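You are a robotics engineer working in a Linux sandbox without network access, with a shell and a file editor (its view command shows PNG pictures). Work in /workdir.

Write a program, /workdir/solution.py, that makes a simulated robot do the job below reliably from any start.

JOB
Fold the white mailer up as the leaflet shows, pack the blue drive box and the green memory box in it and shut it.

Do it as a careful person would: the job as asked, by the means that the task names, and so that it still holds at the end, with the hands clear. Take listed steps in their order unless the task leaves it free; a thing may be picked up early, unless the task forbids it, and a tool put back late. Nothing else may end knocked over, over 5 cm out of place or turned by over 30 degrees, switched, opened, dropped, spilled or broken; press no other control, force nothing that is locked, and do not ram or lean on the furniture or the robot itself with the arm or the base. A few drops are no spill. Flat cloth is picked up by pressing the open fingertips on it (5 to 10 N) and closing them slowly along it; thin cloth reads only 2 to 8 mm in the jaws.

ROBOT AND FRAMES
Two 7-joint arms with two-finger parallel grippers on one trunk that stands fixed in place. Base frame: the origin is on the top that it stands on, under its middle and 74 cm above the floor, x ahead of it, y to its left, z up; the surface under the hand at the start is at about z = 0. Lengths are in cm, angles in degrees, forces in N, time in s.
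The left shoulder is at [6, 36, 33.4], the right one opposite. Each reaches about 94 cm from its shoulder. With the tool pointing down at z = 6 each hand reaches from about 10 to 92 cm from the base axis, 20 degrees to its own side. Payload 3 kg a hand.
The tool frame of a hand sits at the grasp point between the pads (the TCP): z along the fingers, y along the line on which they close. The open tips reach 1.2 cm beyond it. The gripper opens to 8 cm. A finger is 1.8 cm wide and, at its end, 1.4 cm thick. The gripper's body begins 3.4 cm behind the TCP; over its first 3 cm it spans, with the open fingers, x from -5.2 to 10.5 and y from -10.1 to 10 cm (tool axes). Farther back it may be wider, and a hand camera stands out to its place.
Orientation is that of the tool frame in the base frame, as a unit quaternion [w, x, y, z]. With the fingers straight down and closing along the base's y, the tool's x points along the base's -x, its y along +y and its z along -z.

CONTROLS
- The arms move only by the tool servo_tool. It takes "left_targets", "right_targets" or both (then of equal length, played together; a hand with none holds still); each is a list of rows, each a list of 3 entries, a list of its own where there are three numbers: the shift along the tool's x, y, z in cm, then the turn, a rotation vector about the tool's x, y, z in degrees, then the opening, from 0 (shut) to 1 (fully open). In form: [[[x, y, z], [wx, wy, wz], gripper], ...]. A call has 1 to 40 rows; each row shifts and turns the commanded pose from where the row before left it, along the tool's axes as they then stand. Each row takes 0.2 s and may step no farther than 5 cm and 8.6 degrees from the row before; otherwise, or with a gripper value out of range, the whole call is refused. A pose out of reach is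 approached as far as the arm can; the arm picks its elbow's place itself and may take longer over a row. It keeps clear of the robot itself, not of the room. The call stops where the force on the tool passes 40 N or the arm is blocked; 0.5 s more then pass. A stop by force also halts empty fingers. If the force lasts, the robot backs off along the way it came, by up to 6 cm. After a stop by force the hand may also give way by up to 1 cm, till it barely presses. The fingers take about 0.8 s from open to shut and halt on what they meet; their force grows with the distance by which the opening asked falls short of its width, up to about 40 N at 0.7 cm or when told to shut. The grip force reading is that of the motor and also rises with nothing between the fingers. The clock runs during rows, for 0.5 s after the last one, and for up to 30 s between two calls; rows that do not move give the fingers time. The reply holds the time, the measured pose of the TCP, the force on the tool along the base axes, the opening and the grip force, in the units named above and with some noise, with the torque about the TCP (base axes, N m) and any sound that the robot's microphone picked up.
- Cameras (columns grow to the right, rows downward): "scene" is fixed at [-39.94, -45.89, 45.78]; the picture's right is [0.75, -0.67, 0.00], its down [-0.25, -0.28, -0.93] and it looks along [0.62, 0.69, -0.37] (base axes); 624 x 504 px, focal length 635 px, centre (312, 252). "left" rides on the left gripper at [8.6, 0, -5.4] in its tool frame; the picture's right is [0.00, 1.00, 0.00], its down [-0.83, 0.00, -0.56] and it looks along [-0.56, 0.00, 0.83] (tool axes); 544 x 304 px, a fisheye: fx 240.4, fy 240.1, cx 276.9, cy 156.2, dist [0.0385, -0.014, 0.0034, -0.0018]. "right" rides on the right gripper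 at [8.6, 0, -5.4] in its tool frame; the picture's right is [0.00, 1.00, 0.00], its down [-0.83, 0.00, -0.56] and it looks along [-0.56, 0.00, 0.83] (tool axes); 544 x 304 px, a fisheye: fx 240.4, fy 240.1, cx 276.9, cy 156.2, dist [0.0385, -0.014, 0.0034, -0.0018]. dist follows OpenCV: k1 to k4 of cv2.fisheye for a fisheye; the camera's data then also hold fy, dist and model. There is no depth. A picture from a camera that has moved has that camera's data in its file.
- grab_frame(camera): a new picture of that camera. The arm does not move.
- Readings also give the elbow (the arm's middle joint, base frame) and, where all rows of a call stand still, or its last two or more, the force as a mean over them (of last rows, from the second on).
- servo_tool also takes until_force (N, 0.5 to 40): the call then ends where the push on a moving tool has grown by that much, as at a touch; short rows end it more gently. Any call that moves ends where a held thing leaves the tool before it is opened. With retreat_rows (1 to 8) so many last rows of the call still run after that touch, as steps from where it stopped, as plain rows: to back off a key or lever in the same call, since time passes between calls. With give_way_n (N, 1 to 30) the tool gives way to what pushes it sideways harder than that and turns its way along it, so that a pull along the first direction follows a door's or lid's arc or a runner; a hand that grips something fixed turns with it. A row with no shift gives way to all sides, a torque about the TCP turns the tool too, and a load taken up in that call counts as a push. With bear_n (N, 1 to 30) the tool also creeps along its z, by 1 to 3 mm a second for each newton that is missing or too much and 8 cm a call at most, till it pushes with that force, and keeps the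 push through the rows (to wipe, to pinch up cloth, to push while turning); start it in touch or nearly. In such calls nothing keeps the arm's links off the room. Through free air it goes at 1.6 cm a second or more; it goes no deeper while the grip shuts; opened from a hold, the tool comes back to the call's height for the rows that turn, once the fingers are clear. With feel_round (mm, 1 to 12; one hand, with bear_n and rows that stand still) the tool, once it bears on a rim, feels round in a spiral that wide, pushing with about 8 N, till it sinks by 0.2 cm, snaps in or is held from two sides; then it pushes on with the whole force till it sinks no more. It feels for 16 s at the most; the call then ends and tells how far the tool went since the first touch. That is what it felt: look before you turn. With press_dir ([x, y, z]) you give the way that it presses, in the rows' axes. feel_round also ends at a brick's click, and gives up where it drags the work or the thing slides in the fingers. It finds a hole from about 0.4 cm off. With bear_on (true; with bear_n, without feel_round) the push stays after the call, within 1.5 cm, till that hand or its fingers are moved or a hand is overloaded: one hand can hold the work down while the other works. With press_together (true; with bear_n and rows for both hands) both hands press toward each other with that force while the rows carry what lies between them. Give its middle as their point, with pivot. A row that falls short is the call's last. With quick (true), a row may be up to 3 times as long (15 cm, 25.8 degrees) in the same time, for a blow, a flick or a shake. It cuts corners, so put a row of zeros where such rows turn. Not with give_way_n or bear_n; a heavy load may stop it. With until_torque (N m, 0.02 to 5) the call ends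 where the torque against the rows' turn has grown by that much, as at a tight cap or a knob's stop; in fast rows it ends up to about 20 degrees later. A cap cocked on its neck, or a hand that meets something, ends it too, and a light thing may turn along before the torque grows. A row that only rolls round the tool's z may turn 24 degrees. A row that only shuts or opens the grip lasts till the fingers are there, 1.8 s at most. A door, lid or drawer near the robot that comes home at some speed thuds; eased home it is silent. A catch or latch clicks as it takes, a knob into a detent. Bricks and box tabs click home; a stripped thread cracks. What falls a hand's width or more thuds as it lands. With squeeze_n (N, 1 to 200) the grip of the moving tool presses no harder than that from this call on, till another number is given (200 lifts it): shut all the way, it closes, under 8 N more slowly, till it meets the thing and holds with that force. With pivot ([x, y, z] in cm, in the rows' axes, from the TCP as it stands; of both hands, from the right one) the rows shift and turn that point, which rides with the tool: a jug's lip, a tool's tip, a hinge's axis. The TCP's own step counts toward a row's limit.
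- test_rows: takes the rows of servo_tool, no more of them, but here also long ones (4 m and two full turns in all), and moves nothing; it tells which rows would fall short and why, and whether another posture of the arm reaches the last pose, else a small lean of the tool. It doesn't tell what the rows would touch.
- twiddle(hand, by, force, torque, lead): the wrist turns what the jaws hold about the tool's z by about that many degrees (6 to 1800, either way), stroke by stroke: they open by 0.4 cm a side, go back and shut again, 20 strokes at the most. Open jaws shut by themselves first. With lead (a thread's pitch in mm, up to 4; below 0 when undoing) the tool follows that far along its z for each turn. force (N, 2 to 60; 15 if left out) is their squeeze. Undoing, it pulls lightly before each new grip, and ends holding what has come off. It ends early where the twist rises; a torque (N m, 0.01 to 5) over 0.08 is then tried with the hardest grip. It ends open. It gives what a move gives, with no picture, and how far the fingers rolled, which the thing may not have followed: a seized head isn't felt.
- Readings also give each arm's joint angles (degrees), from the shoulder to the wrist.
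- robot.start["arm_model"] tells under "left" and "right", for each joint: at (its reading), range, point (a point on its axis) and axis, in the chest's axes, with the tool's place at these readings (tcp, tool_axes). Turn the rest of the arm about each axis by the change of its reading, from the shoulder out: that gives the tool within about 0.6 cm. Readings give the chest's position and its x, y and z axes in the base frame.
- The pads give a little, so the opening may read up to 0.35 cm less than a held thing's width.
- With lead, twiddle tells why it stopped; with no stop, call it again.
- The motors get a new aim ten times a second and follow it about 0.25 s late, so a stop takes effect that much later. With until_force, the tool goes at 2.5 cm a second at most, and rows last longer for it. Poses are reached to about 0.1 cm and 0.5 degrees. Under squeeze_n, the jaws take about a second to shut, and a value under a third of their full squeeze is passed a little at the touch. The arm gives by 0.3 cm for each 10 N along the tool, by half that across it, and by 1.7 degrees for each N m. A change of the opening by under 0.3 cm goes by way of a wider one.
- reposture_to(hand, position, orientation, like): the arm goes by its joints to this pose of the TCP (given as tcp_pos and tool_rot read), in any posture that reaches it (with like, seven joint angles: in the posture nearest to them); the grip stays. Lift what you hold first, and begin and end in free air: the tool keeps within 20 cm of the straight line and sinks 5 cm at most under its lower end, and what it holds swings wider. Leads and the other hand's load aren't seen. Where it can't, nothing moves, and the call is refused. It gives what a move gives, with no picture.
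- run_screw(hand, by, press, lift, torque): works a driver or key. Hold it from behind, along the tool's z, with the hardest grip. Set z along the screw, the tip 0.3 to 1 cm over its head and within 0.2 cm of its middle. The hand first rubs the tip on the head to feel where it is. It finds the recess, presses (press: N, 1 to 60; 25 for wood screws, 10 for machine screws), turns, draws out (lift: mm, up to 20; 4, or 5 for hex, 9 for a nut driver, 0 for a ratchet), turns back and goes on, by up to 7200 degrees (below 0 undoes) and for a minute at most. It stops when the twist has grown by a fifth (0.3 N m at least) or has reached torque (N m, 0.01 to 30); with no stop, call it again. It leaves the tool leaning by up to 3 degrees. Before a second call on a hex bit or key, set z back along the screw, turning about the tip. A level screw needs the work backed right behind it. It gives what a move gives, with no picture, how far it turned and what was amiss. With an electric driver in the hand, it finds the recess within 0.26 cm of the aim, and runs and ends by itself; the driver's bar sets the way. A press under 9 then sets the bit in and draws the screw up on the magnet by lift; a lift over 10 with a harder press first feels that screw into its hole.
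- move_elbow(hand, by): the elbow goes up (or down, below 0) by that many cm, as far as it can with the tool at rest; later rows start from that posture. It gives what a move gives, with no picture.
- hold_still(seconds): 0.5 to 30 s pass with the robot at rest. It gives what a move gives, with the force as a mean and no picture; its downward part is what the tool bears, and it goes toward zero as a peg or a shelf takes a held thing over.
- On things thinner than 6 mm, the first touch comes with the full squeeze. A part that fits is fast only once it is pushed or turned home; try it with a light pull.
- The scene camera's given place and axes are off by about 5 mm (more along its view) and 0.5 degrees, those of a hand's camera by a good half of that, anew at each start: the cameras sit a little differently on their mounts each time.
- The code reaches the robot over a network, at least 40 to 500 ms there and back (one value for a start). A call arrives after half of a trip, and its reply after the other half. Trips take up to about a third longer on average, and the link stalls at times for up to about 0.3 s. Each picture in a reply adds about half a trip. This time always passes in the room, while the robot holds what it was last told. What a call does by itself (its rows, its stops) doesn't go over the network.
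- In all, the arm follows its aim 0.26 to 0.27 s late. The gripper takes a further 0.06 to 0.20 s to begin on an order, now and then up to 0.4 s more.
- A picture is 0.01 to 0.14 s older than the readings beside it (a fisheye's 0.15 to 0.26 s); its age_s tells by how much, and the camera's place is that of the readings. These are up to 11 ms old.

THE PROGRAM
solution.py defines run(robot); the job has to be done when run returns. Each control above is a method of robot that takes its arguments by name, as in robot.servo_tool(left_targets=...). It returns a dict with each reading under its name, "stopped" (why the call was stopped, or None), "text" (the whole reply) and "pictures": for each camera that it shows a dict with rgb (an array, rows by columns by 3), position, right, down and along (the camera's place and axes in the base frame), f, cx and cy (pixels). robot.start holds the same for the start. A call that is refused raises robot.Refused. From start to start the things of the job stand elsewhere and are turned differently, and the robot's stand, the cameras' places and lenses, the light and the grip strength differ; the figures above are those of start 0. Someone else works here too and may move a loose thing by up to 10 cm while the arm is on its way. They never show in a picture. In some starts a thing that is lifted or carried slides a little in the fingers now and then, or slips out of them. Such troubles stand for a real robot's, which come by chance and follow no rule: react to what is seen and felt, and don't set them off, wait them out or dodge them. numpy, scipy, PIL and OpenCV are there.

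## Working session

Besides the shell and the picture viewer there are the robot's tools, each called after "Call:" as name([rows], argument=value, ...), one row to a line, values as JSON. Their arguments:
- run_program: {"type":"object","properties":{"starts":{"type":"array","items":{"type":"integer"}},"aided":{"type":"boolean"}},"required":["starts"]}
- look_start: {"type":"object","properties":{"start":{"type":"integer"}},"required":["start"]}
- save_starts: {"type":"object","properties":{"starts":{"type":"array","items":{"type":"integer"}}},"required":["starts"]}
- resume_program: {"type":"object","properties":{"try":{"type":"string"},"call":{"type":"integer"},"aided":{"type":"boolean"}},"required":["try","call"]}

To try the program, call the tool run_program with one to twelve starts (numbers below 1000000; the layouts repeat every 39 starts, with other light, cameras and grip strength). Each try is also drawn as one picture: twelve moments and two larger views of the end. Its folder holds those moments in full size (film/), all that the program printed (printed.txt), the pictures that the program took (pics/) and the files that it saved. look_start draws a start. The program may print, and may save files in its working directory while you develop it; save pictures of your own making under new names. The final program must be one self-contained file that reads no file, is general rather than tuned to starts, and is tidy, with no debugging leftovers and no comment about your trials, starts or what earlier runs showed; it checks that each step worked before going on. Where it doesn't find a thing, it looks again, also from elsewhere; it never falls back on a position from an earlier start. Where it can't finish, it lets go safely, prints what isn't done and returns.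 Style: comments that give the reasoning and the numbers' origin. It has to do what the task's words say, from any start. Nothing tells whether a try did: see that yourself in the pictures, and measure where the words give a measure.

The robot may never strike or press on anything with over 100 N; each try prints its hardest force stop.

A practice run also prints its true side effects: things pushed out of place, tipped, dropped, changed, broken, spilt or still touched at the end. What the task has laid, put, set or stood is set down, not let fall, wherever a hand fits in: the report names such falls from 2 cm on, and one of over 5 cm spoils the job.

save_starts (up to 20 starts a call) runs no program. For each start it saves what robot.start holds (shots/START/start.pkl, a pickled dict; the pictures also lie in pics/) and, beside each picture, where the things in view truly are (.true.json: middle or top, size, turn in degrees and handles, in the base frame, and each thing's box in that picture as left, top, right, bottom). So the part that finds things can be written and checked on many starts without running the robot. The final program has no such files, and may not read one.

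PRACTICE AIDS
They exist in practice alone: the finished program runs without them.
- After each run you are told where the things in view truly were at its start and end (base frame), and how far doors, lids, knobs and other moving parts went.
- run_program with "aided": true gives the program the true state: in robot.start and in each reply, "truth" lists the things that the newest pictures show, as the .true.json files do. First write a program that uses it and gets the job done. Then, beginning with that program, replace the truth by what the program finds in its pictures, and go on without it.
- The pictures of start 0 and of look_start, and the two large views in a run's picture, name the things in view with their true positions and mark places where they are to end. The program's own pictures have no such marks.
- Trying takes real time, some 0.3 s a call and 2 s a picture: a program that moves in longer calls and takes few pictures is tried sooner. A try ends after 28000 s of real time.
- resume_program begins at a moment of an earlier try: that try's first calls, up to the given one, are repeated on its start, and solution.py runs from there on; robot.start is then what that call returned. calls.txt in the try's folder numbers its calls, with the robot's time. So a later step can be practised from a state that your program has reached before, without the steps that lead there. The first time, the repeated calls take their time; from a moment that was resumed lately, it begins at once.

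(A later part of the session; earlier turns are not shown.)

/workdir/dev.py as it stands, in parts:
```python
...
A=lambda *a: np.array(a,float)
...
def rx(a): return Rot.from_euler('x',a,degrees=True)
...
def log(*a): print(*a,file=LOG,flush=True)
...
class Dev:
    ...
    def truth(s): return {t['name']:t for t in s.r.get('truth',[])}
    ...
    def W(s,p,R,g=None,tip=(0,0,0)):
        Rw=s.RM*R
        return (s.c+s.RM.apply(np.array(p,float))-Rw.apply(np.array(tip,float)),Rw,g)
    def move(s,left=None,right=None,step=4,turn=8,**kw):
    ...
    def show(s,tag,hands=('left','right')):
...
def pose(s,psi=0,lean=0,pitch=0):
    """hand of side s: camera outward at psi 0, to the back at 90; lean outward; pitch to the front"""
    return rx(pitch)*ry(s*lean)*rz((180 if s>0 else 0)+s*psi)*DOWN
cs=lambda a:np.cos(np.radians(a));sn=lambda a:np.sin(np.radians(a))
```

View /tmp/a.jpg

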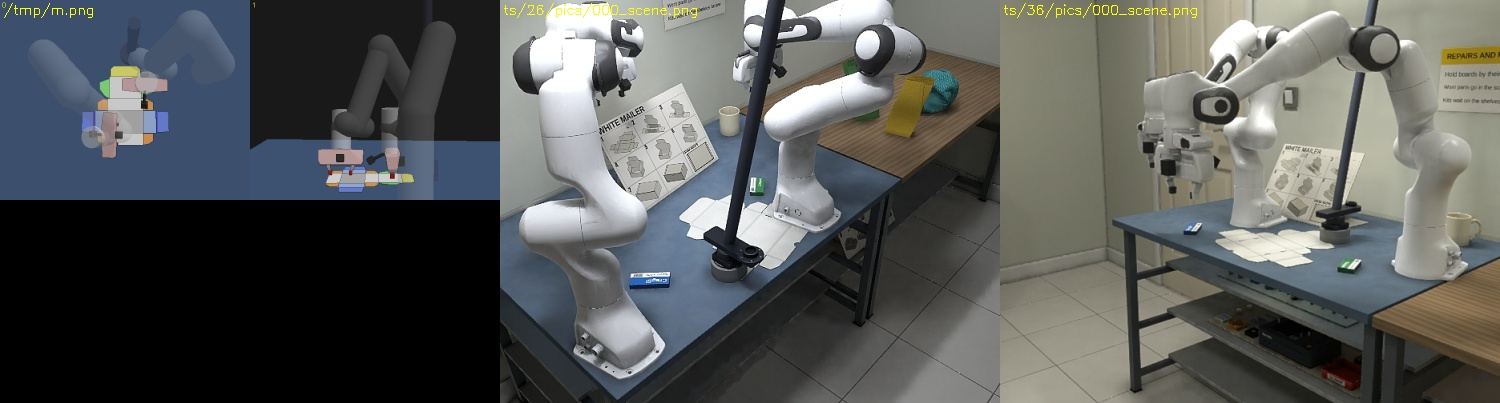

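```bash
cd /workdir; ls; cat dev.py
```

```text
__pycache__
cam.py
dev.py
last.sh
lay.py
model.py
mont.py
pics
runs
shots
solution.py
start0
view.py
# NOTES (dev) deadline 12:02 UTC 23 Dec
## Geometry, mailer frame M (x right, y toward lid; yaw = truth yaw), cm, card 0.3 thick, hinges at z=.15
base 17.6x10.8; front hinge y=-5.4 to -11.22 (notch r1); back hinge 5.4; lid hinge 11.3; tuck hinge 21.75 to 26.95 (x+-7.15); lid x+-7.7, wings to 12.55 (y15.8..19.1 at tip)
ears hinge x=8.5 to 13.35; outer hinge 8.83, top 14.73, inner 15.4 to 20.9 (+tabs 21.15); slots x=8.08,|y|1.7..3.9
leaflet: 2 front/back up, 3 ears in, 4 sides up, 5 roll over, 6 wings+tuck in, 7 shut
Families: A yaw~-90 (lid away, centre x4-14,|y|8-19, leaflet centre x45-58, 42x19x26.5 leaning back); B yaw~+90 (lid to post, table edge x~41, leaflet behind). Flat blank may lie UNDER post (r5 at origin)/arm bases.
blue 10.5x4.5x1.6, green 8.8x4.6x1.6
## Hand (tool axes): finger x+-.89 (1.07 at z-3), outer y 1.34 (z>-.5) 1.63(-1) 2.03(-1.5) 2.4(-2.5); body from z-3.4: x+-1.8 y+-10.1; black box x to -5.2 z<-4.4; camera x 9.7(z-5)..10.9(-7); wrist r4.4
joint 7 centred when camera points outward (left: +y, right: -y), +-164
## Behaviour
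commanded pose persists across calls; any stop relaxes BOTH hands (cmd lies on row line). stiffness 33N/cm along, ~25-30 N/cm sideways seen. servo_tool gives no pictures. truth lists parts seen in newest pic of each camera, with current values.
friction lift of edge works (push 5-7N on edge, move on arc). crease set = .655*max-7.7deg, no creep; ear force ~1N at 4cm
import numpy as np, time, pickle
from scipy.spatial.transform import Rotation as Rot
np.set_printoptions(precision=2,suppress=True,linewidth=200)
A=lambda *a: np.array(a,float)
def quat(q): return Rot.from_quat([q[1],q[2],q[3],q[0]])
DOWN=quat([0,0,1,0])
def rz(a): return Rot.from_euler('z',a,degrees=True)
def rx(a): return Rot.from_euler('x',a,degrees=True)
def ry(a): return Rot.from_euler('y',a,degrees=True)
SH={'back wall':'B','front wall':'F','left back ear':'lbe','left front ear':'lfe','right back ear':'rbe','right front ear':'rfe','left inner wall':'li','right inner wall':'ri','left outer wall':'lo','right outer wall':'ro','left wall top':'lt','right wall top':'rt','lid':'lid','tuck flap':'tuck','left lid wing':'lw','right lid wing':'rw'}
LOG=open('log.txt','w')
def log(*a): print(*a,file=LOG,flush=True)
ST=open('states.pkl','wb')
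class Dev:
    def __init__(s,robot):
        s.robot=robot;s.r=robot.start
        if 'left_tcp_pos' not in s.r: s.r=robot.hold_still(seconds=0.5)
        s.cmd={};s.g={}
        for h in('left','right'):
            s.sync(h);s.g[h]=min(1,max(0,s.r[h+'_grip_width']/8))
        s.setM()
    def truth(s): return {t['name']:t for t in s.r.get('truth',[])}
    def setM(s):
        m=s.truth().get('white mailer')
        if m: s.c=A(m['centre'][0],m['centre'][1],0);s.RM=rz(m['yaw']);s.yaw=m['yaw']
    def meas(s,h): return np.array(s.r[h+'_tcp_pos']),quat(s.r[h+'_tool_rot'])
    def sync(s,h): s.cmd[h]=s.meas(h)
    def W(s,p,R,g=None,tip=(0,0,0)):
        Rw=s.RM*R
        return (s.c+s.RM.apply(np.array(p,float))-Rw.apply(np.array(tip,float)),Rw,g)
    def move(s,left=None,right=None,step=4,turn=8,**kw):
        w={h:(v if isinstance(v,list) else [v]) for h,v in(('left',left),('right',right)) if v is not None}
        rows={h:[] for h in w};poses={h:[] for h in w};cur={h:(*s.cmd[h],s.g[h]) for h in w}
        for k in range(max(map(len,w.values()))):
            t={h:w[h][min(k,len(w[h])-1)] for h in w}
            n=int(max(max(1,np.ceil(np.linalg.norm(t[h][0]-cur[h][0])/step),np.ceil(np.degrees((cur[h][1].inv()*t[h][1]).magnitude())/turn)) for h in w))
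            for h in w:
                p,R,g=cur[h];g=g if t[h][2] is None else t[h][2]
                d=(R.inv()*t[h][1]).as_rotvec(degrees=True)/n;dp=(t[h][0]-p)/n
                for i in range(n):
                    rows[h].append([R.inv().apply(dp).tolist(),d.tolist(),float(g)]);R=R*Rot.from_rotvec(d,degrees=True);p=p+dp;poses[h].append((p,R))
                cur[h]=(p,R,g)
        N=len(next(iter(rows.values())))
        for a in range(0,N,40):
            s.r=s.robot.servo_tool(**{h+'_targets':rows[h][a:a+40] for h in w},**kw)
            b=min(N,a+40)-1
            for h in w: s.cmd[h]=poses[h][b];s.g[h]=rows[h][b][2]
            s.extra()
            if 'out of reach' in s.r['text'] and max(np.linalg.norm(s.meas(h)[0]-s.cmd[h][0]) for h in w)>1.5: s.show('FAIL');raise SystemError('reach')
            if s.r['stopped']:
                for h in w: s.sync(h)
                return False
        return True
    def extra(s):
        pickle.dump({k:v for k,v in s.r.items() if k!='pictures'},ST);ST.flush();s.n=getattr(s,'n',0)+1
        for l in s.r['text'].split('\n'):
            if not l.startswith(('time','left_','right_','chest','left joints allow','right joints allow','stops so far')): print('   >>',l,file=LOG,flush=True)
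    def still(s,t=0.5): s.r=s.robot.hold_still(seconds=t);s.extra()
    def pic(s,c):
        q=s.robot.grab_frame(camera=c)
        if 'truth' in q: s.r['truth']=q['truth']
        return q['pictures'][c]
    def show(s,tag,hands=('left','right')):
        o=f'{s.n-1} {tag}'
        for h in hands:
            p,R=s.meas(h);I=s.RM.inv()
            o+=f' {h[0]}:{I.apply(p-s.c)} e{I.apply(p-s.cmd[h][0])} {np.degrees((R.inv()*s.cmd[h][1]).magnitude()):.1f} F{I.apply(s.r[h+"_contact_force"]).round(1)} w{s.r[h+"_grip_width"]}'
        T=s.truth();m=T.get('white mailer')
        if m: o+=f' |M{s.RM.inv().apply(np.array(m["centre"])-s.c).round(1)} {m["yaw"]-s.yaw:.0f} {m["tilt"]}'
        o+=' '+' '.join(f'{SH[n[13:]]}={t["now"]:.0f}' for n,t in sorted(T.items()) if 'now' in t and abs(t['now'])>0.6)
        print(o,file=LOG,flush=True)

def pose(s,psi=0,lean=0,pitch=0):
    """hand of side s: camera outward at psi 0, to the back at 90; lean outward; pitch to the front"""
    return rx(pitch)*ry(s*lean)*rz((180 if s>0 else 0)+s*psi)*DOWN
cs=lambda a:np.cos(np.radians(a));sn=lambda a:np.sin(np.radians(a))
```

```bash
cd /workdir; cat model.py; cat view.py; cat cam.py; cat solution.py; cat lay.py; cat last.sh; cat mont.py
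```

```text
"""My own kinematic model for viewing logged states and checking clearances."""
import os; os.environ.setdefault('MUJOCO_GL','disable')
import numpy as np, mujoco, pickle
from scipy.spatial.transform import Rotation as Rot
def mir(P): return [(-x,y) for x,y in P]
def fl(P): return [(x,-y) for x,y in P]
def rect(a,b,c,d): return [(a,c),(b,c),(b,d),(a,d)]
EAR=[(8.5,5.65),(13.35,5.65),(13.35,9.35),(10.9,10.85),(8.5,10.95)]
WING=[(7.7,11.45),(9,11.8),(10.3,12.7),(12.55,15.8),(12.55,19.1),(7.7,20.8)]
PAN={'base':(None,None,None,rect(-8.83,8.83,-5.4,5.4)),
 'F':('base',(0,-5.4),(-1,0,0),rect(-8.5,8.5,-11.22,-5.4)),
 'B':('base',(0,5.4),(1,0,0),rect(-8.5,8.5,5.4,11.3)),
 'lid':('B',(0,11.3),(1,0,0),rect(-7.7,7.7,11.3,21.75)),
 'tuck':('lid',(0,21.75),(1,0,0),[(-7.15,21.75),(7.15,21.75),(7.15,25.3),(5.5,26.95),(-5.5,26.95),(-7.15,25.3)])}
for s,k in((1,'r'),(-1,'l')):
    m=(lambda P:P) if s>0 else mir;ax=(0,-s,0)
    PAN[k+'fe']=('F',(8.5*s,0),ax,m(fl(EAR)));PAN[k+'be']=('B',(8.5*s,0),ax,m(EAR));PAN[k+'w']=('lid',(7.7*s,0),ax,m(WING))
    PAN[k+'o']=('base',(8.83*s,0),ax,m(rect(8.83,14.73,-5.45,5.45)));PAN[k+'t']=(k+'o',(14.73*s,0),ax,m(rect(14.73,15.4,-5.05,5.05)))
    PAN[k+'i']=(k+'t',(15.4*s,0),ax,m([(15.4,-5.05),(21,-4.75),(21,4.75),(15.4,5.05)]))
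def panels(ang,c=(0,0,0),R=Rot.identity()):
    T={}
    for n,(par,pv,ax,P) in PAN.items():
        if par is None: T[n]=(np.array(c,float),R);continue
        p,Q=T[par];r=Rot.from_rotvec(np.array(ax)*ang.get(n,0),degrees=True);pv=np.array([*pv,.15])
        T[n]=(p+Q.apply(pv-r.apply(pv)),Q*r)
    return T
AM=pickle.load(open('/workdir/shots/0/start.pkl','rb'))['arm_model']
def fk(h,q):
    m=AM[h];R=np.eye(3);t=np.array([0,0,33.4]);P=[];X=[]
    for i in range(7):
        p=np.array(m['point'][i]);a=np.array(m['axis'][i]);P.append(R@p+t);X.append(R@a)
        r=Rot.from_rotvec(a*(q[i]-m['at'][i]),degrees=True).as_matrix();t=t+R@(p-r@p);R=R@r
    return R@np.array(m['tcp'])+t,Rot.from_matrix(R@np.array(m['tool_axes']).T),np.array(P),np.array(X)
def ik(h,p,R,q,it=30):
    q=np.array(q,float);lim=np.array(AM[h]['range'])
    for _ in range(it):
        t,Q,P,X=fk(h,q);e=np.r_[(p-t)/20,(R*Q.inv()).as_rotvec()]
        if np.abs(e).max()<1e-3: break
        J=np.vstack([np.cross(X,t-P).T/20,X.T]);w=np.ones(7)
        for k in range(3):
            dq=w*(J.T@np.linalg.solve((J*w)@J.T+1e-3*np.eye(6),e));dq=np.degrees(dq)*min(1,.4/np.abs(dq).max())
            bad=(q+dq<lim[:,0])|(q+dq>lim[:,1])
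            if not bad.any(): break
            w[bad]=1e-4
        q=np.clip(q+dq,lim[:,0],lim[:,1])
    return q,np.abs(e).max()
_rg=np.random.default_rng(0)
def _mesh(n,V): return f'<mesh name="{n}" vertex="{" ".join(f"{x+_rg.uniform(-.008,.008):.4f}" for v in V for x in v)}"/>'
def build():
    A=[];B=[]
    for i,(n,v) in enumerate(PAN.items()):
        A.append(_mesh(n,[(x,y,z) for x,y in v[3] for z in(0,.3)]))
        col={'e':'1 .7 .4','w':'.6 1 .6','o':'.7 .8 1','i':'.5 .6 1','t':'.3 .3 1','k':'1 1 .5'}.get(n[-1],'1 1 1') if n!='base' else '.8 .8 .8'
        B.append(f'<body name="{n}" mocap="true"><geom name="{n}" type="mesh" mesh="{n}" rgba="{col} 1"/></body>')
    A.append(_mesh('body',[(sx*x,sy*y,z) for sx in(-1,1) for sy in(-1,1) for x,y,z in((1.7,9.3,-3.4),(1.95,10.1,-4.8),(2.6,10.3,-10),(3.2,4,-10))]))
    A.append(_mesh('diag',[(sx*x,y,z) for sx in(-1,1) for x,y,z in((.9,.4,-.5),(.9,1.34,-.5),(1.05,2.4,-2.1),(1.05,1.1,-2.1),(1.07,2.42,-3.6),(1.07,1.1,-3.6))]))
    for h in 'lr':
        B.append(f'''<body name="{h}H" mocap="true"><geom name="{h}_body" type="mesh" mesh="body" rgba=".9 .75 .75 1"/>
        <geom name="{h}_black" type="box" size="1.6 1.6 1.6" pos="-3.6 0 -6" rgba=".2 .2 .2 1"/>
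        <geom name="{h}_cam" type="box" size="1.35 1.5 1.3" pos="9.1 0 -6.4" euler="0 -34 0" rgba=".2 .2 .2 1"/>
        <geom name="{h}_stalk" type="capsule" size=".6" fromto="9 0 -6.5 3 0 -9.5" rgba=".2 .2 .2 1"/>
        <geom name="{h}_wrist" type="cylinder" size="4.6" fromto="0 0 -10 0 0 -28.5" rgba=".9 .9 .9 .6"/></body>''')
        for k in '01':
            B.append(f'<body name="{h}F{k}" mocap="true"><geom name="{h}_tip{k}" type="box" size=".89 .67 .9" pos="0 .67 .3" rgba=".7 .1 .1 1"/><geom name="{h}_fin{k}" type="mesh" mesh="diag" rgba=".6 .6 .6 1"/></body>')
        for k,(r,l) in enumerate(((6.5,32.7),(5.5,39.3),(5,8.8),(5,12),(6.5,33.4))):
            B.append(f'<body name="{h}L{k}" mocap="true"><geom name="{h}_link{k}" type="capsule" size="{r}" fromto="0 0 0 0 0 {l}" rgba=".9 .9 .9 .25"/></body>')
    B.append('<geom name="post0" type="cylinder" size="5.2 4" pos="0 0 4.5" rgba=".3 .3 .4 .6"/><geom name="post1" type="cylinder" size="2 40" pos="0 0 42" rgba=".3 .3 .4 .4"/>')
    B.append('<geom name="table" type="box" size="100 100 1" pos="0 0 -1" rgba=".3 .4 .55 1"/>')
    A.append(_mesh('leaf',[(sx*21,y,z) for sx in(-1,1) for y,z in((-9.65,0),(9.65,0),(4,26.5),(9.65,26.5))]))
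    B.append('<body name="leaf" mocap="true" pos="-90 0 0"><geom name="leaf" type="mesh" mesh="leaf" rgba="1 1 .8 .3"/></body>')
    return mujoco.MjModel.from_xml_string(f'<mujoco><visual><global offwidth="1000" offheight="800" fovy="25"/><headlight ambient=".35 .35 .35" diffuse=".45 .45 .45" specular="0 0 0"/><quality shadowsize="0" offsamples="2"/></visual><asset>{"".join(A)}</asset><worldbody><light directional="true" dir=".3 .5 -1" diffuse=".3 .3 .3" castshadow="false"/>{"".join(B)}</worldbody></mujoco>')
m=build();d=mujoco.MjData(m)
def put(n,p,R):
    i=m.body(n).mocapid[0];d.mocap_pos[i]=p;d.mocap_quat[i]=np.roll(R.as_quat(),1)
def setstate(S):
    for n,(p,R) in panels(S['ang'],S['c'],S['R']).items(): put(n,p,R)
    for h in('left','right'):
        p,R,w,q=S[h];put(h[0]+'H',p,R)
        put(h[0]+'F0',p+R.apply([0,w/2,0]),R);put(h[0]+'F1',p-R.apply([0,w/2,0]),R*Rot.from_euler('z',np.pi))
        if q is None:
            for k in range(5): put(f'{h[0]}L{k}',[0,500*(1 if h=='left' else -1),100],Rot.identity())
            continue
        _,_,P,X=fk(h,q)
        for k,(a,b) in enumerate(((P[1],P[3]),(P[3],P[4]),(P[4],P[4]+(p-R.apply([0,0,20.7])-P[4])),(P[4]-X[5]*6,P[4]+X[5]*6),(P[0]*[1,1,0],P[0]))):
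            put(f'{h[0]}L{k}',a,Rot.align_vectors([b-a],[[0,0,1]])[0])
    if S.get('leaf') is not None: put('leaf',[*S['leaf'][:2],0],Rot.from_euler('z',S['leaf'][2],degrees=True))
    mujoco.mj_kinematics(m,d);mujoco.mj_camlight(m,d)
def dist(As,Bs,mx=30):
    best=(mx,'','')
    for a in As:
        for b in Bs:
            x=mujoco.mj_geomDistance(m,d,m.geom(a).id,m.geom(b).id,mx,None)
            if x<best[0]: best=(round(x,2),a,b)
    return best
GE={h:[m.geom(i).name for i in range(m.ngeom) if m.geom(i).name.startswith(h[0]+'_')] for h in('left','right')}

def cast(m,d,look,az,el,span,size,scale=1):
    """near-orthographic ray-cast view, span = width of the view"""
    a,e=np.radians([az,el]);f=np.array([np.cos(a)*np.cos(e),np.sin(a)*np.cos(e),-np.sin(e)]);r=np.array([np.sin(a),-np.cos(a),0]);dn=np.cross(f,r)
    W,H=size;D=200*scale;u,v=np.meshgrid((np.arange(W)-W/2)/W*span,(np.arange(H)-H/2)/W*span)
    V=(f*D+u[...,None]*r+v[...,None]*dn).reshape(-1,3);V/=np.linalg.norm(V,axis=1)[:,None]
    m.geom_group[:]=(m.geom_rgba[:,3]<.99);out=None
    for g in(0,1):
        gid=np.zeros(W*H,np.int32);ds=np.zeros(W*H);N=np.zeros(W*H*3);grp=np.zeros(6,np.uint8);grp[g]=1
        mujoco.mj_multiRay(m,d,look-f*D,V.ravel(),grp,1,-1,gid,ds,N,W*H,1e4)
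        N=N.reshape(-1,3);L=-f*.6-dn*.6+r*.45
        col=m.geom_rgba[gid,:3]*(.45+.55*np.clip(N@L,0,1))[:,None]
        if g==0:
            col[gid<0]=.1;out=col;d0=np.where(gid<0,1e9,ds);G=gid.reshape(H,W)
            edge=np.zeros((H,W),bool);edge[1:]|=G[1:]!=G[:-1];edge[:,1:]|=G[:,1:]!=G[:,:-1];out[edge.ravel()]*=.6
        else:
            al=(m.geom_rgba[gid,3]*((gid>=0)&(ds<d0)))[:,None];out=out*(1-al)+col*al
    return (out.reshape(H,W,3)[:,:,::-1]*255).astype(np.uint8)
def render(S,az,el,span=45,look=(0,2,5),size=(400,300),yaw=None,c=None):
    """az in the mailer frame: 90 looks from the front, 180 from the right"""
    setstate(S);mujoco.mj_comPos(m,d);yaw=S['R'].as_euler('zyx',degrees=True)[0] if yaw is None else yaw
    return cast(m,d,np.array(S['c'] if c is None else c)+Rot.from_euler('z',yaw,degrees=True).apply(look),az+yaw,el,span,size)
"""view.py idx,idx,.. az,el;az,el [span] [rundir]"""
import sys,glob,pickle,cv2
from model import *
from mont import mont
SH={'back wall':'B','front wall':'F','left back ear':'lbe','left front ear':'lfe','right back ear':'rbe','right front ear':'rfe','left inner wall':'li','right inner wall':'ri','left outer wall':'lo','right outer wall':'ro','left wall top':'lt','right wall top':'rt','lid':'lid','tuck flap':'tuck','left lid wing':'lw','right lid wing':'rw'}
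def states(run=None):
    run=run or sorted(glob.glob('/workdir/runs/*'))[-1];f=open(run+'/states.pkl','rb');out=[];ang={};M=None;leaf=None
    while True:
        try: r=pickle.load(f)
        except EOFError: return out
        T={t['name']:t for t in r.get('truth',[])};M=T.get('white mailer',M)
        if 'mailer leaflet' in T: t=T['mailer leaflet'];leaf=(*t['centre'][:2],t['yaw'])
        ang={**ang,**{SH[n[13:]]:t['now'] for n,t in T.items() if 'now' in t}}
        S=dict(ang=ang,c=np.array(M['centre'])-[0,0,.2],R=Rot.from_euler('z',M['yaw'],degrees=True),leaf=leaf,r=r)
        for h in('left','right'): S[h]=(np.array(r[h+'_tcp_pos']),Rot.from_quat(np.roll(r[h+'_tool_rot'],-1)),r[h+'_grip_width'],r[h+'_joint angles'])
        out.append(S)
if __name__=='__main__':
    SS=states(sys.argv[4] if len(sys.argv)>4 else None);idx=eval('['+sys.argv[1]+']');V=[eval(v) for v in sys.argv[2].split(';')];span=float(sys.argv[3]) if len(sys.argv)>3 else 45
    mont([render(SS[i],*v,span,size=(360,260)) for v in V for i in idx],min(len(idx),4),'/tmp/m.png',labels=[str(i) for v in V for i in idx])
import numpy as np, cv2, json
def load(path):
    p=json.load(open(path.replace('.png','.json')))
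    p={k:(np.array(v) if isinstance(v,list) else v) for k,v in p.items()}
    p['rgb']=cv2.imread(path)[:,:,::-1].copy();return p
def project(p,X):
    d=np.asarray(X,float)-p['position']
    x,y,z=d@p['right'],d@p['down'],d@p['along']
    if 'dist' in p:
        r=np.hypot(x,y)+1e-9;t=np.arctan2(r,z);k=p['dist']
        td=t*(1+k[0]*t**2+k[1]*t**4+k[2]*t**6+k[3]*t**8)
        td=np.where(t>1.4,9,td)
        return np.stack([p['cx']+p['f']*td*x/r,p['cy']+p['fy']*td*y/r],-1)
    return np.stack([p['cx']+p['f']*x/z,p['cy']+p['f']*y/z],-1)
def ortho(p,c,yaw,xr,yr,s,z=0.3):
    xs=np.arange(xr[0],xr[1],1/s);ys=np.arange(yr[1],yr[0],-1/s)
    X,Y=np.meshgrid(xs,ys);a=np.radians(yaw)
    P=np.stack([c[0]+X*np.cos(a)-Y*np.sin(a),c[1]+X*np.sin(a)+Y*np.cos(a),X*0+z],-1)
    uv=project(p,P).astype(np.float32)
    return cv2.remap(p['rgb'],uv[...,0],uv[...,1],cv2.INTER_CUBIC)
import sys; sys.path.insert(0,'/workdir')
from dev import *
import re
def run(robot):
    d=Dev(robot)
    def probe(h,v,n=40,step=.5):
        p,R=d.cmd[h];v=A(*v)/np.linalg.norm(v)
        t=robot.test_rows(**{h+'_targets':[[R.inv().apply(v*step).tolist(),[0,0,0],d.g[h]]]*n})
        if not hasattr(d,'once'): d.once=1;log({k:v for k,v in t.items() if k not in('truth',)})
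        m=re.search(r'row (\d+): ([^;]*); short by ([\d.]+)',t['text'])
        return (p+v*(step*int(m[1])-float(m[3])),m[2][-14:]) if m else None
    d.move(right=(A(50,-45,25),DOWN,0))
    for yaw in(-180,-90,0):
        for z in(1.3,5,10,16,30):
            d.move(left=(A(27,0,z),rz(yaw)*DOWN,0));log('x',yaw,z,probe('left',(-1,0,0)))
    for yaw in(-180,-90):
      for y in(-16,-12,-8,-4,4,8,12):
            d.move(left=(A(28,y,2),rz(yaw)*DOWN,0));log('x',yaw,y,probe('left',(-1,0,0),step=.6))
    d.move(left=(A(40,30,10),rz(-90)*DOWN,0))
    for yr,yl,lean in((90,-90,0),(90,-90,20),(0,-90,0),(0,0,0),(180,-180,0),(90,-90,40)):
        d.move(right=(A(40,-5,10),rx(lean)*rz(yr)*DOWN,0),left=(A(40,22,10),rx(-lean)*rz(yl)*DOWN,0));log('hands',yr,yl,lean,probe('left',(0,-1,0),step=.7))
import json,glob,sys,pickle
for s in map(int,sys.argv[1:]):
    th={}
    for f in glob.glob(f'shots/{s}/pics/*.true.json'):
        for t in json.load(open(f))['things']: th[t['name']]=t
    d=pickle.load(open(f'shots/{s}/start.pkl','rb'))
    print('==',s,'L',d['left_tcp_pos'],'R',d['right_tcp_pos'],'cam',d['pictures']['scene']['position'], d['chest position'])
    for n,t in th.items():
        if 'size' in t: print('  ',n,t.get('centre',t.get('top')),t['size'],t.get('yaw'))
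    print('  ',[n[13:] for n,t in th.items() if 'size' not in t])
d=$(ls -d /workdir/runs/* | tail -${1:-1}); for x in $d; do echo $x; sed 's/  */ /g;s/\[ /[/g;s/ \]/]/g;s/out of reach, approached as far as the arm can/OOR/;s/(1 is at the shoulder)//' $x/log.txt; done
import sys,cv2,numpy as np
def mont(files,cols,out,w=None,labels=None):
    ims=[cv2.imread(f) if isinstance(f,str) else f for f in files]
    if w: ims=[cv2.resize(i,(w,int(i.shape[0]*w/i.shape[1])),interpolation=cv2.INTER_AREA if w<i.shape[1] else cv2.INTER_CUBIC) for i in ims]
    H=max(i.shape[0] for i in ims);W=max(i.shape[1] for i in ims)
    rows=(len(ims)+cols-1)//cols
    M=np.zeros((rows*H,cols*W,3),np.uint8)
    for k,i in enumerate(ims):
        i=i.copy()
        l=labels[k] if labels else (files[k][-24:] if isinstance(files[k],str) else str(k))
        cv2.putText(i,l,(3,14),0,0.45,(0,255,255),1)
        M[k//cols*H:k//cols*H+i.shape[0],k%cols*W:k%cols*W+i.shape[1]]=i
    cv2.imwrite(out,M)
if __name__=='__main__':
    mont(sys.argv[4:],int(sys.argv[2]),sys.argv[1],int(sys.argv[3]) or None)
```

```bash
cd /workdir; ls runs; ls runs/013_start10; ls runs/006_start1/pics | head; ls pics | head; cat runs/013_start10/calls.txt | head -40; cat runs/013_start10/solution.py 2>/dev/null | head -80; python lay.py 10 12 2 4 18
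```

```text
003_start1
004_start1
005_start1
006_start1
007_start1
008_start10
009_start10
010_start10
011_start10
012_start10
013_start10
014_start10
calls.txt
film
film.png
log.txt
pics
printed.txt
solution.py
states.pkl
000_left.json
000_left.png
000_right.json
000_right.png
000_scene.json
000_scene.png
004_right.json
004_right.png
009_right.json
009_right.png
1 3.3 s servo_tool
2 4.5 s servo_tool
3 6.4 s servo_tool
4 14.2 s servo_tool
5 15.0 s servo_tool
6 15.8 s servo_tool
7 17.5 s servo_tool
8 19.1 s servo_tool
9 19.9 s servo_tool
10 23.1 s servo_tool
11 24.2 s hold_still
12 24.3 s grab_frame
13 24.4 s grab_frame
14 24.6 s grab_frame
15 25.7 s hold_still
16 28.7 s servo_tool
17 30.7 s servo_tool
18 33.5 s servo_tool
19 38.1 s servo_tool
20 39.9 s servo_tool
21 41.6 s servo_tool
22 43.6 s servo_tool
23 45.7 s servo_tool
24 49.5 s servo_tool
25 51.0 s servo_tool
26 52.8 s servo_tool
27 54.6 s servo_tool
28 56.4 s servo_tool
29 58.3 s servo_tool
30 60.1 s servo_tool
31 61.7 s servo_tool
32 63.6 s servo_tool
33 65.4 s servo_tool
34 67.2 s servo_tool
35 69.0 s servo_tool
36 73.5 s servo_tool
37 75.1 s servo_tool
38 76.1 s servo_tool
import sys; sys.path.insert(0,'/workdir')
from dev import *
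TIP=(0,0,1.22)
def run(robot):
    d=Dev(robot);W=d.W;L=['left']
    R=pose(1,0,0,15)
    d.move(left=W([0,-2,10],R,0,TIP))
    for k in range(4):
        d.setM();e=d.RM.inv().apply(A(33,-1,0)-d.c)
        if np.linalg.norm(e)<.7: break
        p=A(-1,0,.45)
        d.move(left=W(p+[0,0,1.5],R,0,TIP));d.move(left=W(p,R,0,TIP),step=.3);d.move(left=W(p+e*1.2,R,0,TIP),step=.4);d.show('drag',L)
        d.move(left=W(p+e*1.2+[0,0,2],R,0,TIP))
    d.setM()
    d.move(left=W([12,3,25],pose(1,0,-20),1,TIP),right=W([-25,-8,25],pose(-1,0,-10),1,TIP));d.still()
    d.pic('left');d.pic('right');d.pic('scene');d.still();d.setM();log(len(d.truth()),d.c,d.yaw);d.show('seen')
    Rh=pose(-1,0,10)
    d.move(right=[W([-7,10,10],Rh,1,TIP),W([-7,10,1.2],Rh,1,TIP)],left=W([14,3,15],pose(1),0,TIP));d.move(right=W([-7,10,-.1],Rh,1,TIP),step=.2);d.show('hold')
    Rp=pose(1);C=(-.89,0,1.2)
    d.move(left=[W([13.3,16.5,5],Rp,0,C),W([13.3,16.5,1],Rp,0,C)])
    arc=lambda a,r:W([7.7+r*cs(a)+.15*sn(a),16.5,.15+r*sn(a)-.1*cs(a)],Rp,0,C)
    d.move(left=[arc(0,5.6),arc(0,4.65)]+[arc(a,4.65) for a in(10,20,30,40)],step=.3);d.show('lift',L)
    d.move(left=[arc(a,4) for a in range(50,101,10)],step=1);d.show('up',L)
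    d.move(left=[arc(60,4.5),arc(55,9)]);d.show('off',L)
    Rh2=pose(-1,0,20)
    d.move(right=[W([-7,10,3],Rh,1,TIP),W([-4,-6,3],Rh2,1,TIP),W([-4,-6,1.2],Rh2,1,TIP)]);d.move(right=W([-4,-6,-.2],Rh2,1,TIP),step=.2);d.show('hold')
    Rq=pose(1,-90)
    d.move(left=[W([9.5,17.4,8],Rq,.8,TIP),W([9.5,17.4,2.5],Rq,.8,TIP),W([7.7,17.4,2.5],Rq,.8,TIP)],step=2)
    d.move(left=W([7.7,17.4,2.5],Rq,0,TIP));d.show('grip',L)
    def Z(b,l): return W(A(7.7,5.4+5.9*cs(b),.15+5.9*sn(b))+rx(l).apply([0,6.1,2.35])-A(0,.25*(b<90),0),rx(l)*Rq,0,TIP)
    for b in range(15,151,15):
        if not d.move(left=[Z(b-7.5,0),Z(b,0)],step=.3): break
        d.show(f'Z{b}',L)
    d.move(left=[Z(a,0) for a in range(b,int(b*.6)-1,-10)],step=.5);d.show('back',L)
    d.move(left=(*d.cmd['left'],1));d.show('open',L)
    p,R=d.cmd['left'];d.move(left=(p+A(0,0,6),R,1));d.show('away')
== 10 L [61.28, 19.89, 33.05] R [55.47, -34.26, 31.45] cam [ 38.41 -16.41 107.76] [0.0, 0.0, 33.4]
   white mailer [21.1, -2.2, 0.2] [17.6, 10.8, 0.3] 90.0
   blue drive box [30.6, -29.8, 0.8] [10.5, 4.5, 1.6] -65.0
   white mailer inside [20.7, -2.2, 0.3] [13.2, 8.1] 90.0
   green memory box [29.6, 29.7, 0.8] [8.8, 4.6, 1.6] 146.0
   []
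== 12 L [63.98, 1.76, 28.84] R [54.31, -41.72, 24.38] cam [ 40.48  17.44 101.76] [0.01, 0.01, 33.4]
   white mailer [20.7, -6.6, 0.2] [17.6, 10.8, 0.3] 72.0
   blue drive box [27.0, -35.5, 0.8] [10.5, 4.5, 1.6] -1.0
   white mailer inside [20.4, -6.5, 0.3] [13.2, 8.1] 72.0
   green memory box [10.0, 19.1, 0.8] [8.8, 4.6, 1.6] 103.0
   ['right front ear', 'left front ear']
== 2 L [6.83, 77.98, 28.17] R [56.34, 8.75, 28.16] cam [ -9.18 -44.13  79.12] [0.0, -0.01, 33.39]
   white mailer [8.0, 16.6, 0.2] [17.6, 10.8, 0.3] -52.0
   blue drive box [24.2, 47.7, 0.8] [10.5, 4.5, 1.6] 112.0
   white mailer inside [8.3, 16.8, 0.3] [13.2, 8.1] -52.0
   green memory box [16.5, -11.6, 0.8] [8.8, 4.6, 1.6] 101.0
   mailer leaflet [45.6, 26.5, 13.3] [42.0, 19.3, 26.5] -76.0
   insulating tape [61.0, -16.0, 1.0] [6.2, 6.2, 1.9] -90.0
   mug [58.0, -30.0, 4.8] [11.6, 7.8, 9.5] -50.0
   ['right lid wing']
== 4 L [58.95, -5.31, 34.25] R [19.27, -75.83, 24.46] cam [ -5.05 -20.   109.21] [0.0, -0.0, 33.38]
   white mailer [8.1, -15.8, 0.2] [17.6, 10.8, 0.3] -90.0
   blue drive box [23.2, 14.7, 0.8] [10.5, 4.5, 1.6] 58.0
   white mailer inside [8.5, -15.8, 0.3] [13.2, 8.1] -90.0
   green memory box [25.0, -37.7, 0.8] [8.8, 4.6, 1.6] 111.0
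   mailer leaflet [52.1, -8.4, 13.3] [42.0, 19.3, 26.5] -91.0
   ['tuck flap']
== 18 L [61.01, -3.18, 30.22] R [6.92, -77.96, 31.31] cam [ -3.1  -21.77 111.98] [-0.03, 0.02, 33.39]
   white mailer [12.8, -19.1, 0.2] [17.6, 10.8, 0.3] -69.0
   blue drive box [31.0, 14.7, 0.8] [10.5, 4.5, 1.6] 85.0
   white mailer inside [13.1, -18.9, 0.3] [13.2, 8.1] -69.0
   green memory box [14.3, -59.2, 0.8] [8.8, 4.6, 1.6] -149.0
   mailer leaflet [52.4, -18.2, 13.3] [42.0, 19.3, 26.5] -92.0
   ['tuck flap']
```

View /workdir/start0/pics/000_scene.png

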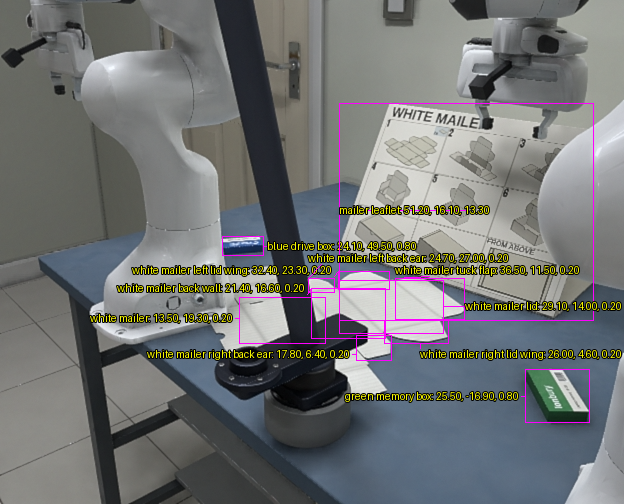

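```bash
cd /workdir; ls -la /tmp/*.png | head -40; ls pics; for r in runs/*; do echo $r $(ls $r/pics | grep png | wc -l); done
```

```text
-rw-r--r-- 1 agent agent 1012602 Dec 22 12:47 /tmp/a.png
-rw-r--r-- 1 agent agent  735839 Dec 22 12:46 /tmp/b.png
-rw-r--r-- 1 agent agent   74133 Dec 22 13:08 /tmp/m.png
runs/003_start1 11
runs/004_start1 6
runs/005_start1 10
runs/006_start1 7
runs/007_start1 0
runs/008_start10 3
runs/009_start10 6
runs/010_start10 3
runs/011_start10 3
runs/012_start10 3
runs/013_start10 6
runs/014_start10 3ls: cannot access 'runs/007_start1/pics': No such file or directory
```

View /tmp/a.png

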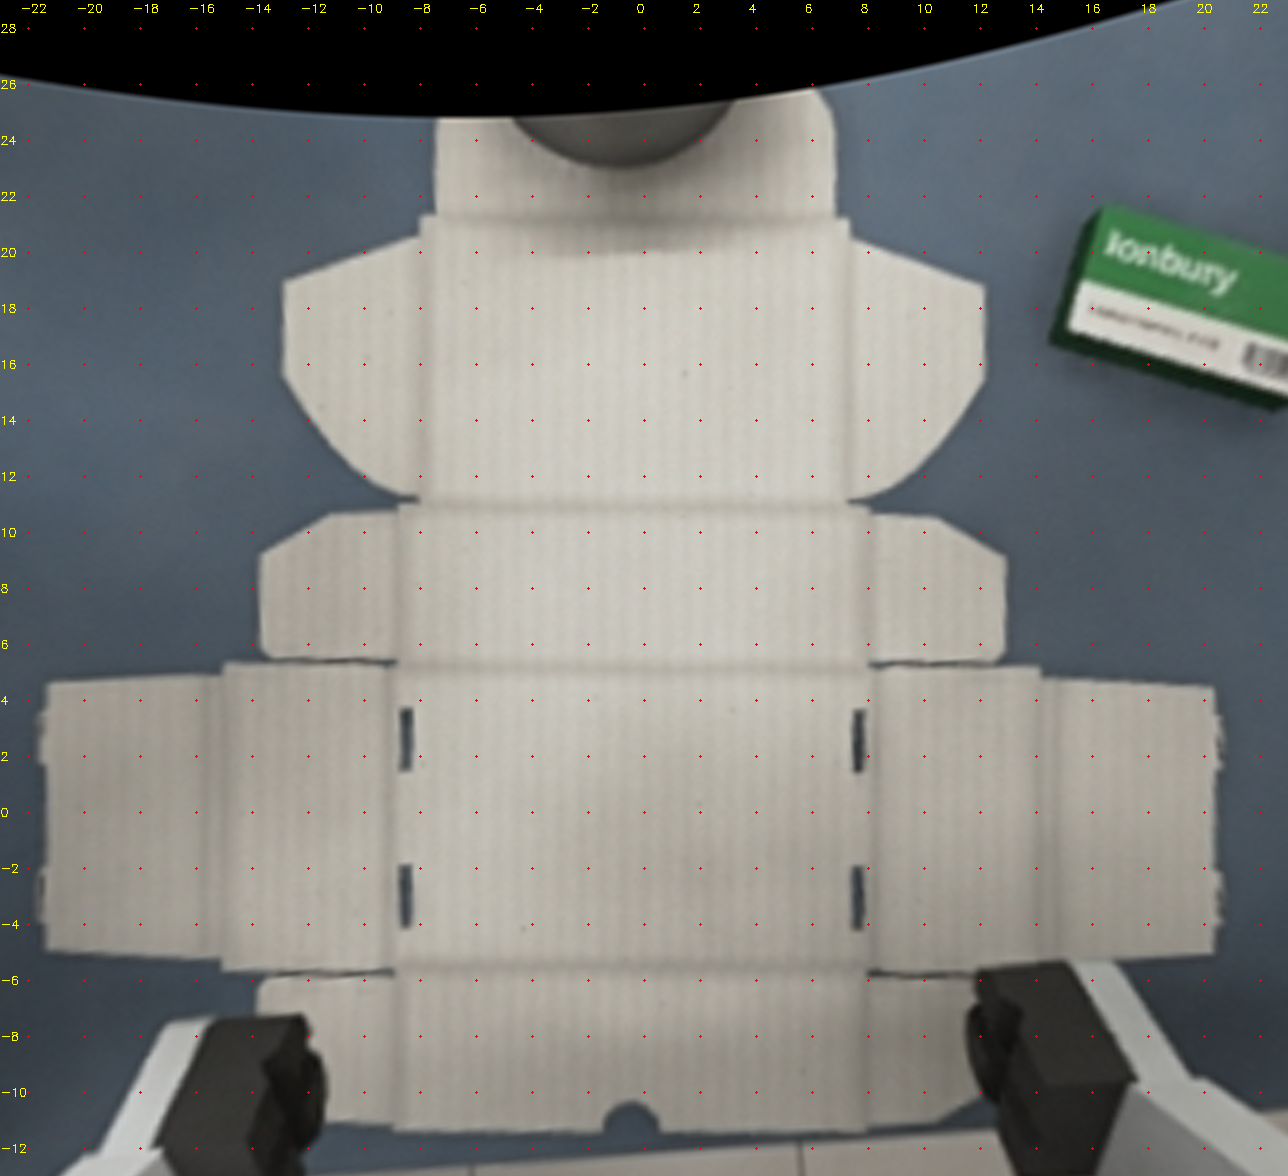

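```bash
cd /workdir; cat > solution.py <<'E'
import sys; sys.path.insert(0,'/workdir')
from dev import *
TIP=(0,0,1.22)
def run(robot):
    d=Dev(robot);W=d.W;L=['left']
    log(len(d.truth()),d.c,d.yaw)
    Rh=pose(-1,0,10)
    d.move(right=[W([-7,10,10],Rh,1,TIP),W([-7,10,1.2],Rh,1,TIP)],left=W([14,3,15],pose(1),0,TIP));d.move(right=W([-7,10,-.1],Rh,1,TIP),step=.2);d.show('hold')
    Rp=pose(1);C=(-.89,0,1.2)
    d.move(left=[W([13.5,16.5,5],Rp,0,C),W([13.5,16.5,1],Rp,0,C)]);d.show('pre',L);log(d.r['left_joint angles'])
    arc=lambda a,r:W([7.7+r*cs(a)+.15*sn(a),16.5,.15+r*sn(a)-.1*cs(a)],Rp,0,C)
    d.move(left=[arc(0,5.6),arc(0,4.35)],step=.3);d.show('push',L)
    d.move(left=[arc(a,4.35) for a in(10,20,30,40)],step=.3);d.show('lift',L)
    d.move(left=[arc(a,4) for a in range(50,121,10)],step=1);d.show('up',L);log(d.r['left_joint angles'])
    d.move(left=[arc(70,4.5),arc(65,9)]);d.show('off',L)
    Rh2=pose(-1,0,20)
    d.move(right=[W([-7,10,3],Rh,1,TIP),W([-6,-4,3],Rh2,1,TIP),W([-6,-4,1.2],Rh2,1,TIP)]);d.move(right=W([-6,-4,-.1],Rh2,1,TIP),step=.2);d.show('hold')
    Rq=pose(1,-90,0,15)
    d.move(left=[W([12,10,12],pose(1,-45,0,15),.8,TIP),W([9,17.4,8],Rq,.8,TIP),W([9,17.4,2.5],Rq,.8,TIP),W([7.7,17.4,2.5],Rq,.8,TIP)],step=2)
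    d.move(left=W([7.7,17.4,2.5],Rq,0,TIP));d.show('grip',L);log(d.r['left_joint angles'])
    def Z(b,l): return W(A(7.7,5.4+5.9*cs(b),.15+5.9*sn(b))+rx(l).apply([0,6.1,2.35]),rx(l)*Rq,0,TIP)
    for b in range(15,151,15):
        ok=d.move(left=[Z(b-7.5,0),Z(b,0)],step=.3)
        d.show(f'Z{b}',L)
        if not ok or np.linalg.norm(d.r['left_contact_force'])>15: break
    d.move(left=[Z(a,0) for a in range(b,int(b*.6)-1,-10)],step=.5);d.show('back',L)
    d.move(left=(*d.cmd['left'],1));d.show('open',L)
    p,R=d.cmd['left'];d.move(left=(p+A(0,0,6),R,1));d.show('away')
E
```

```text
(no output)
```

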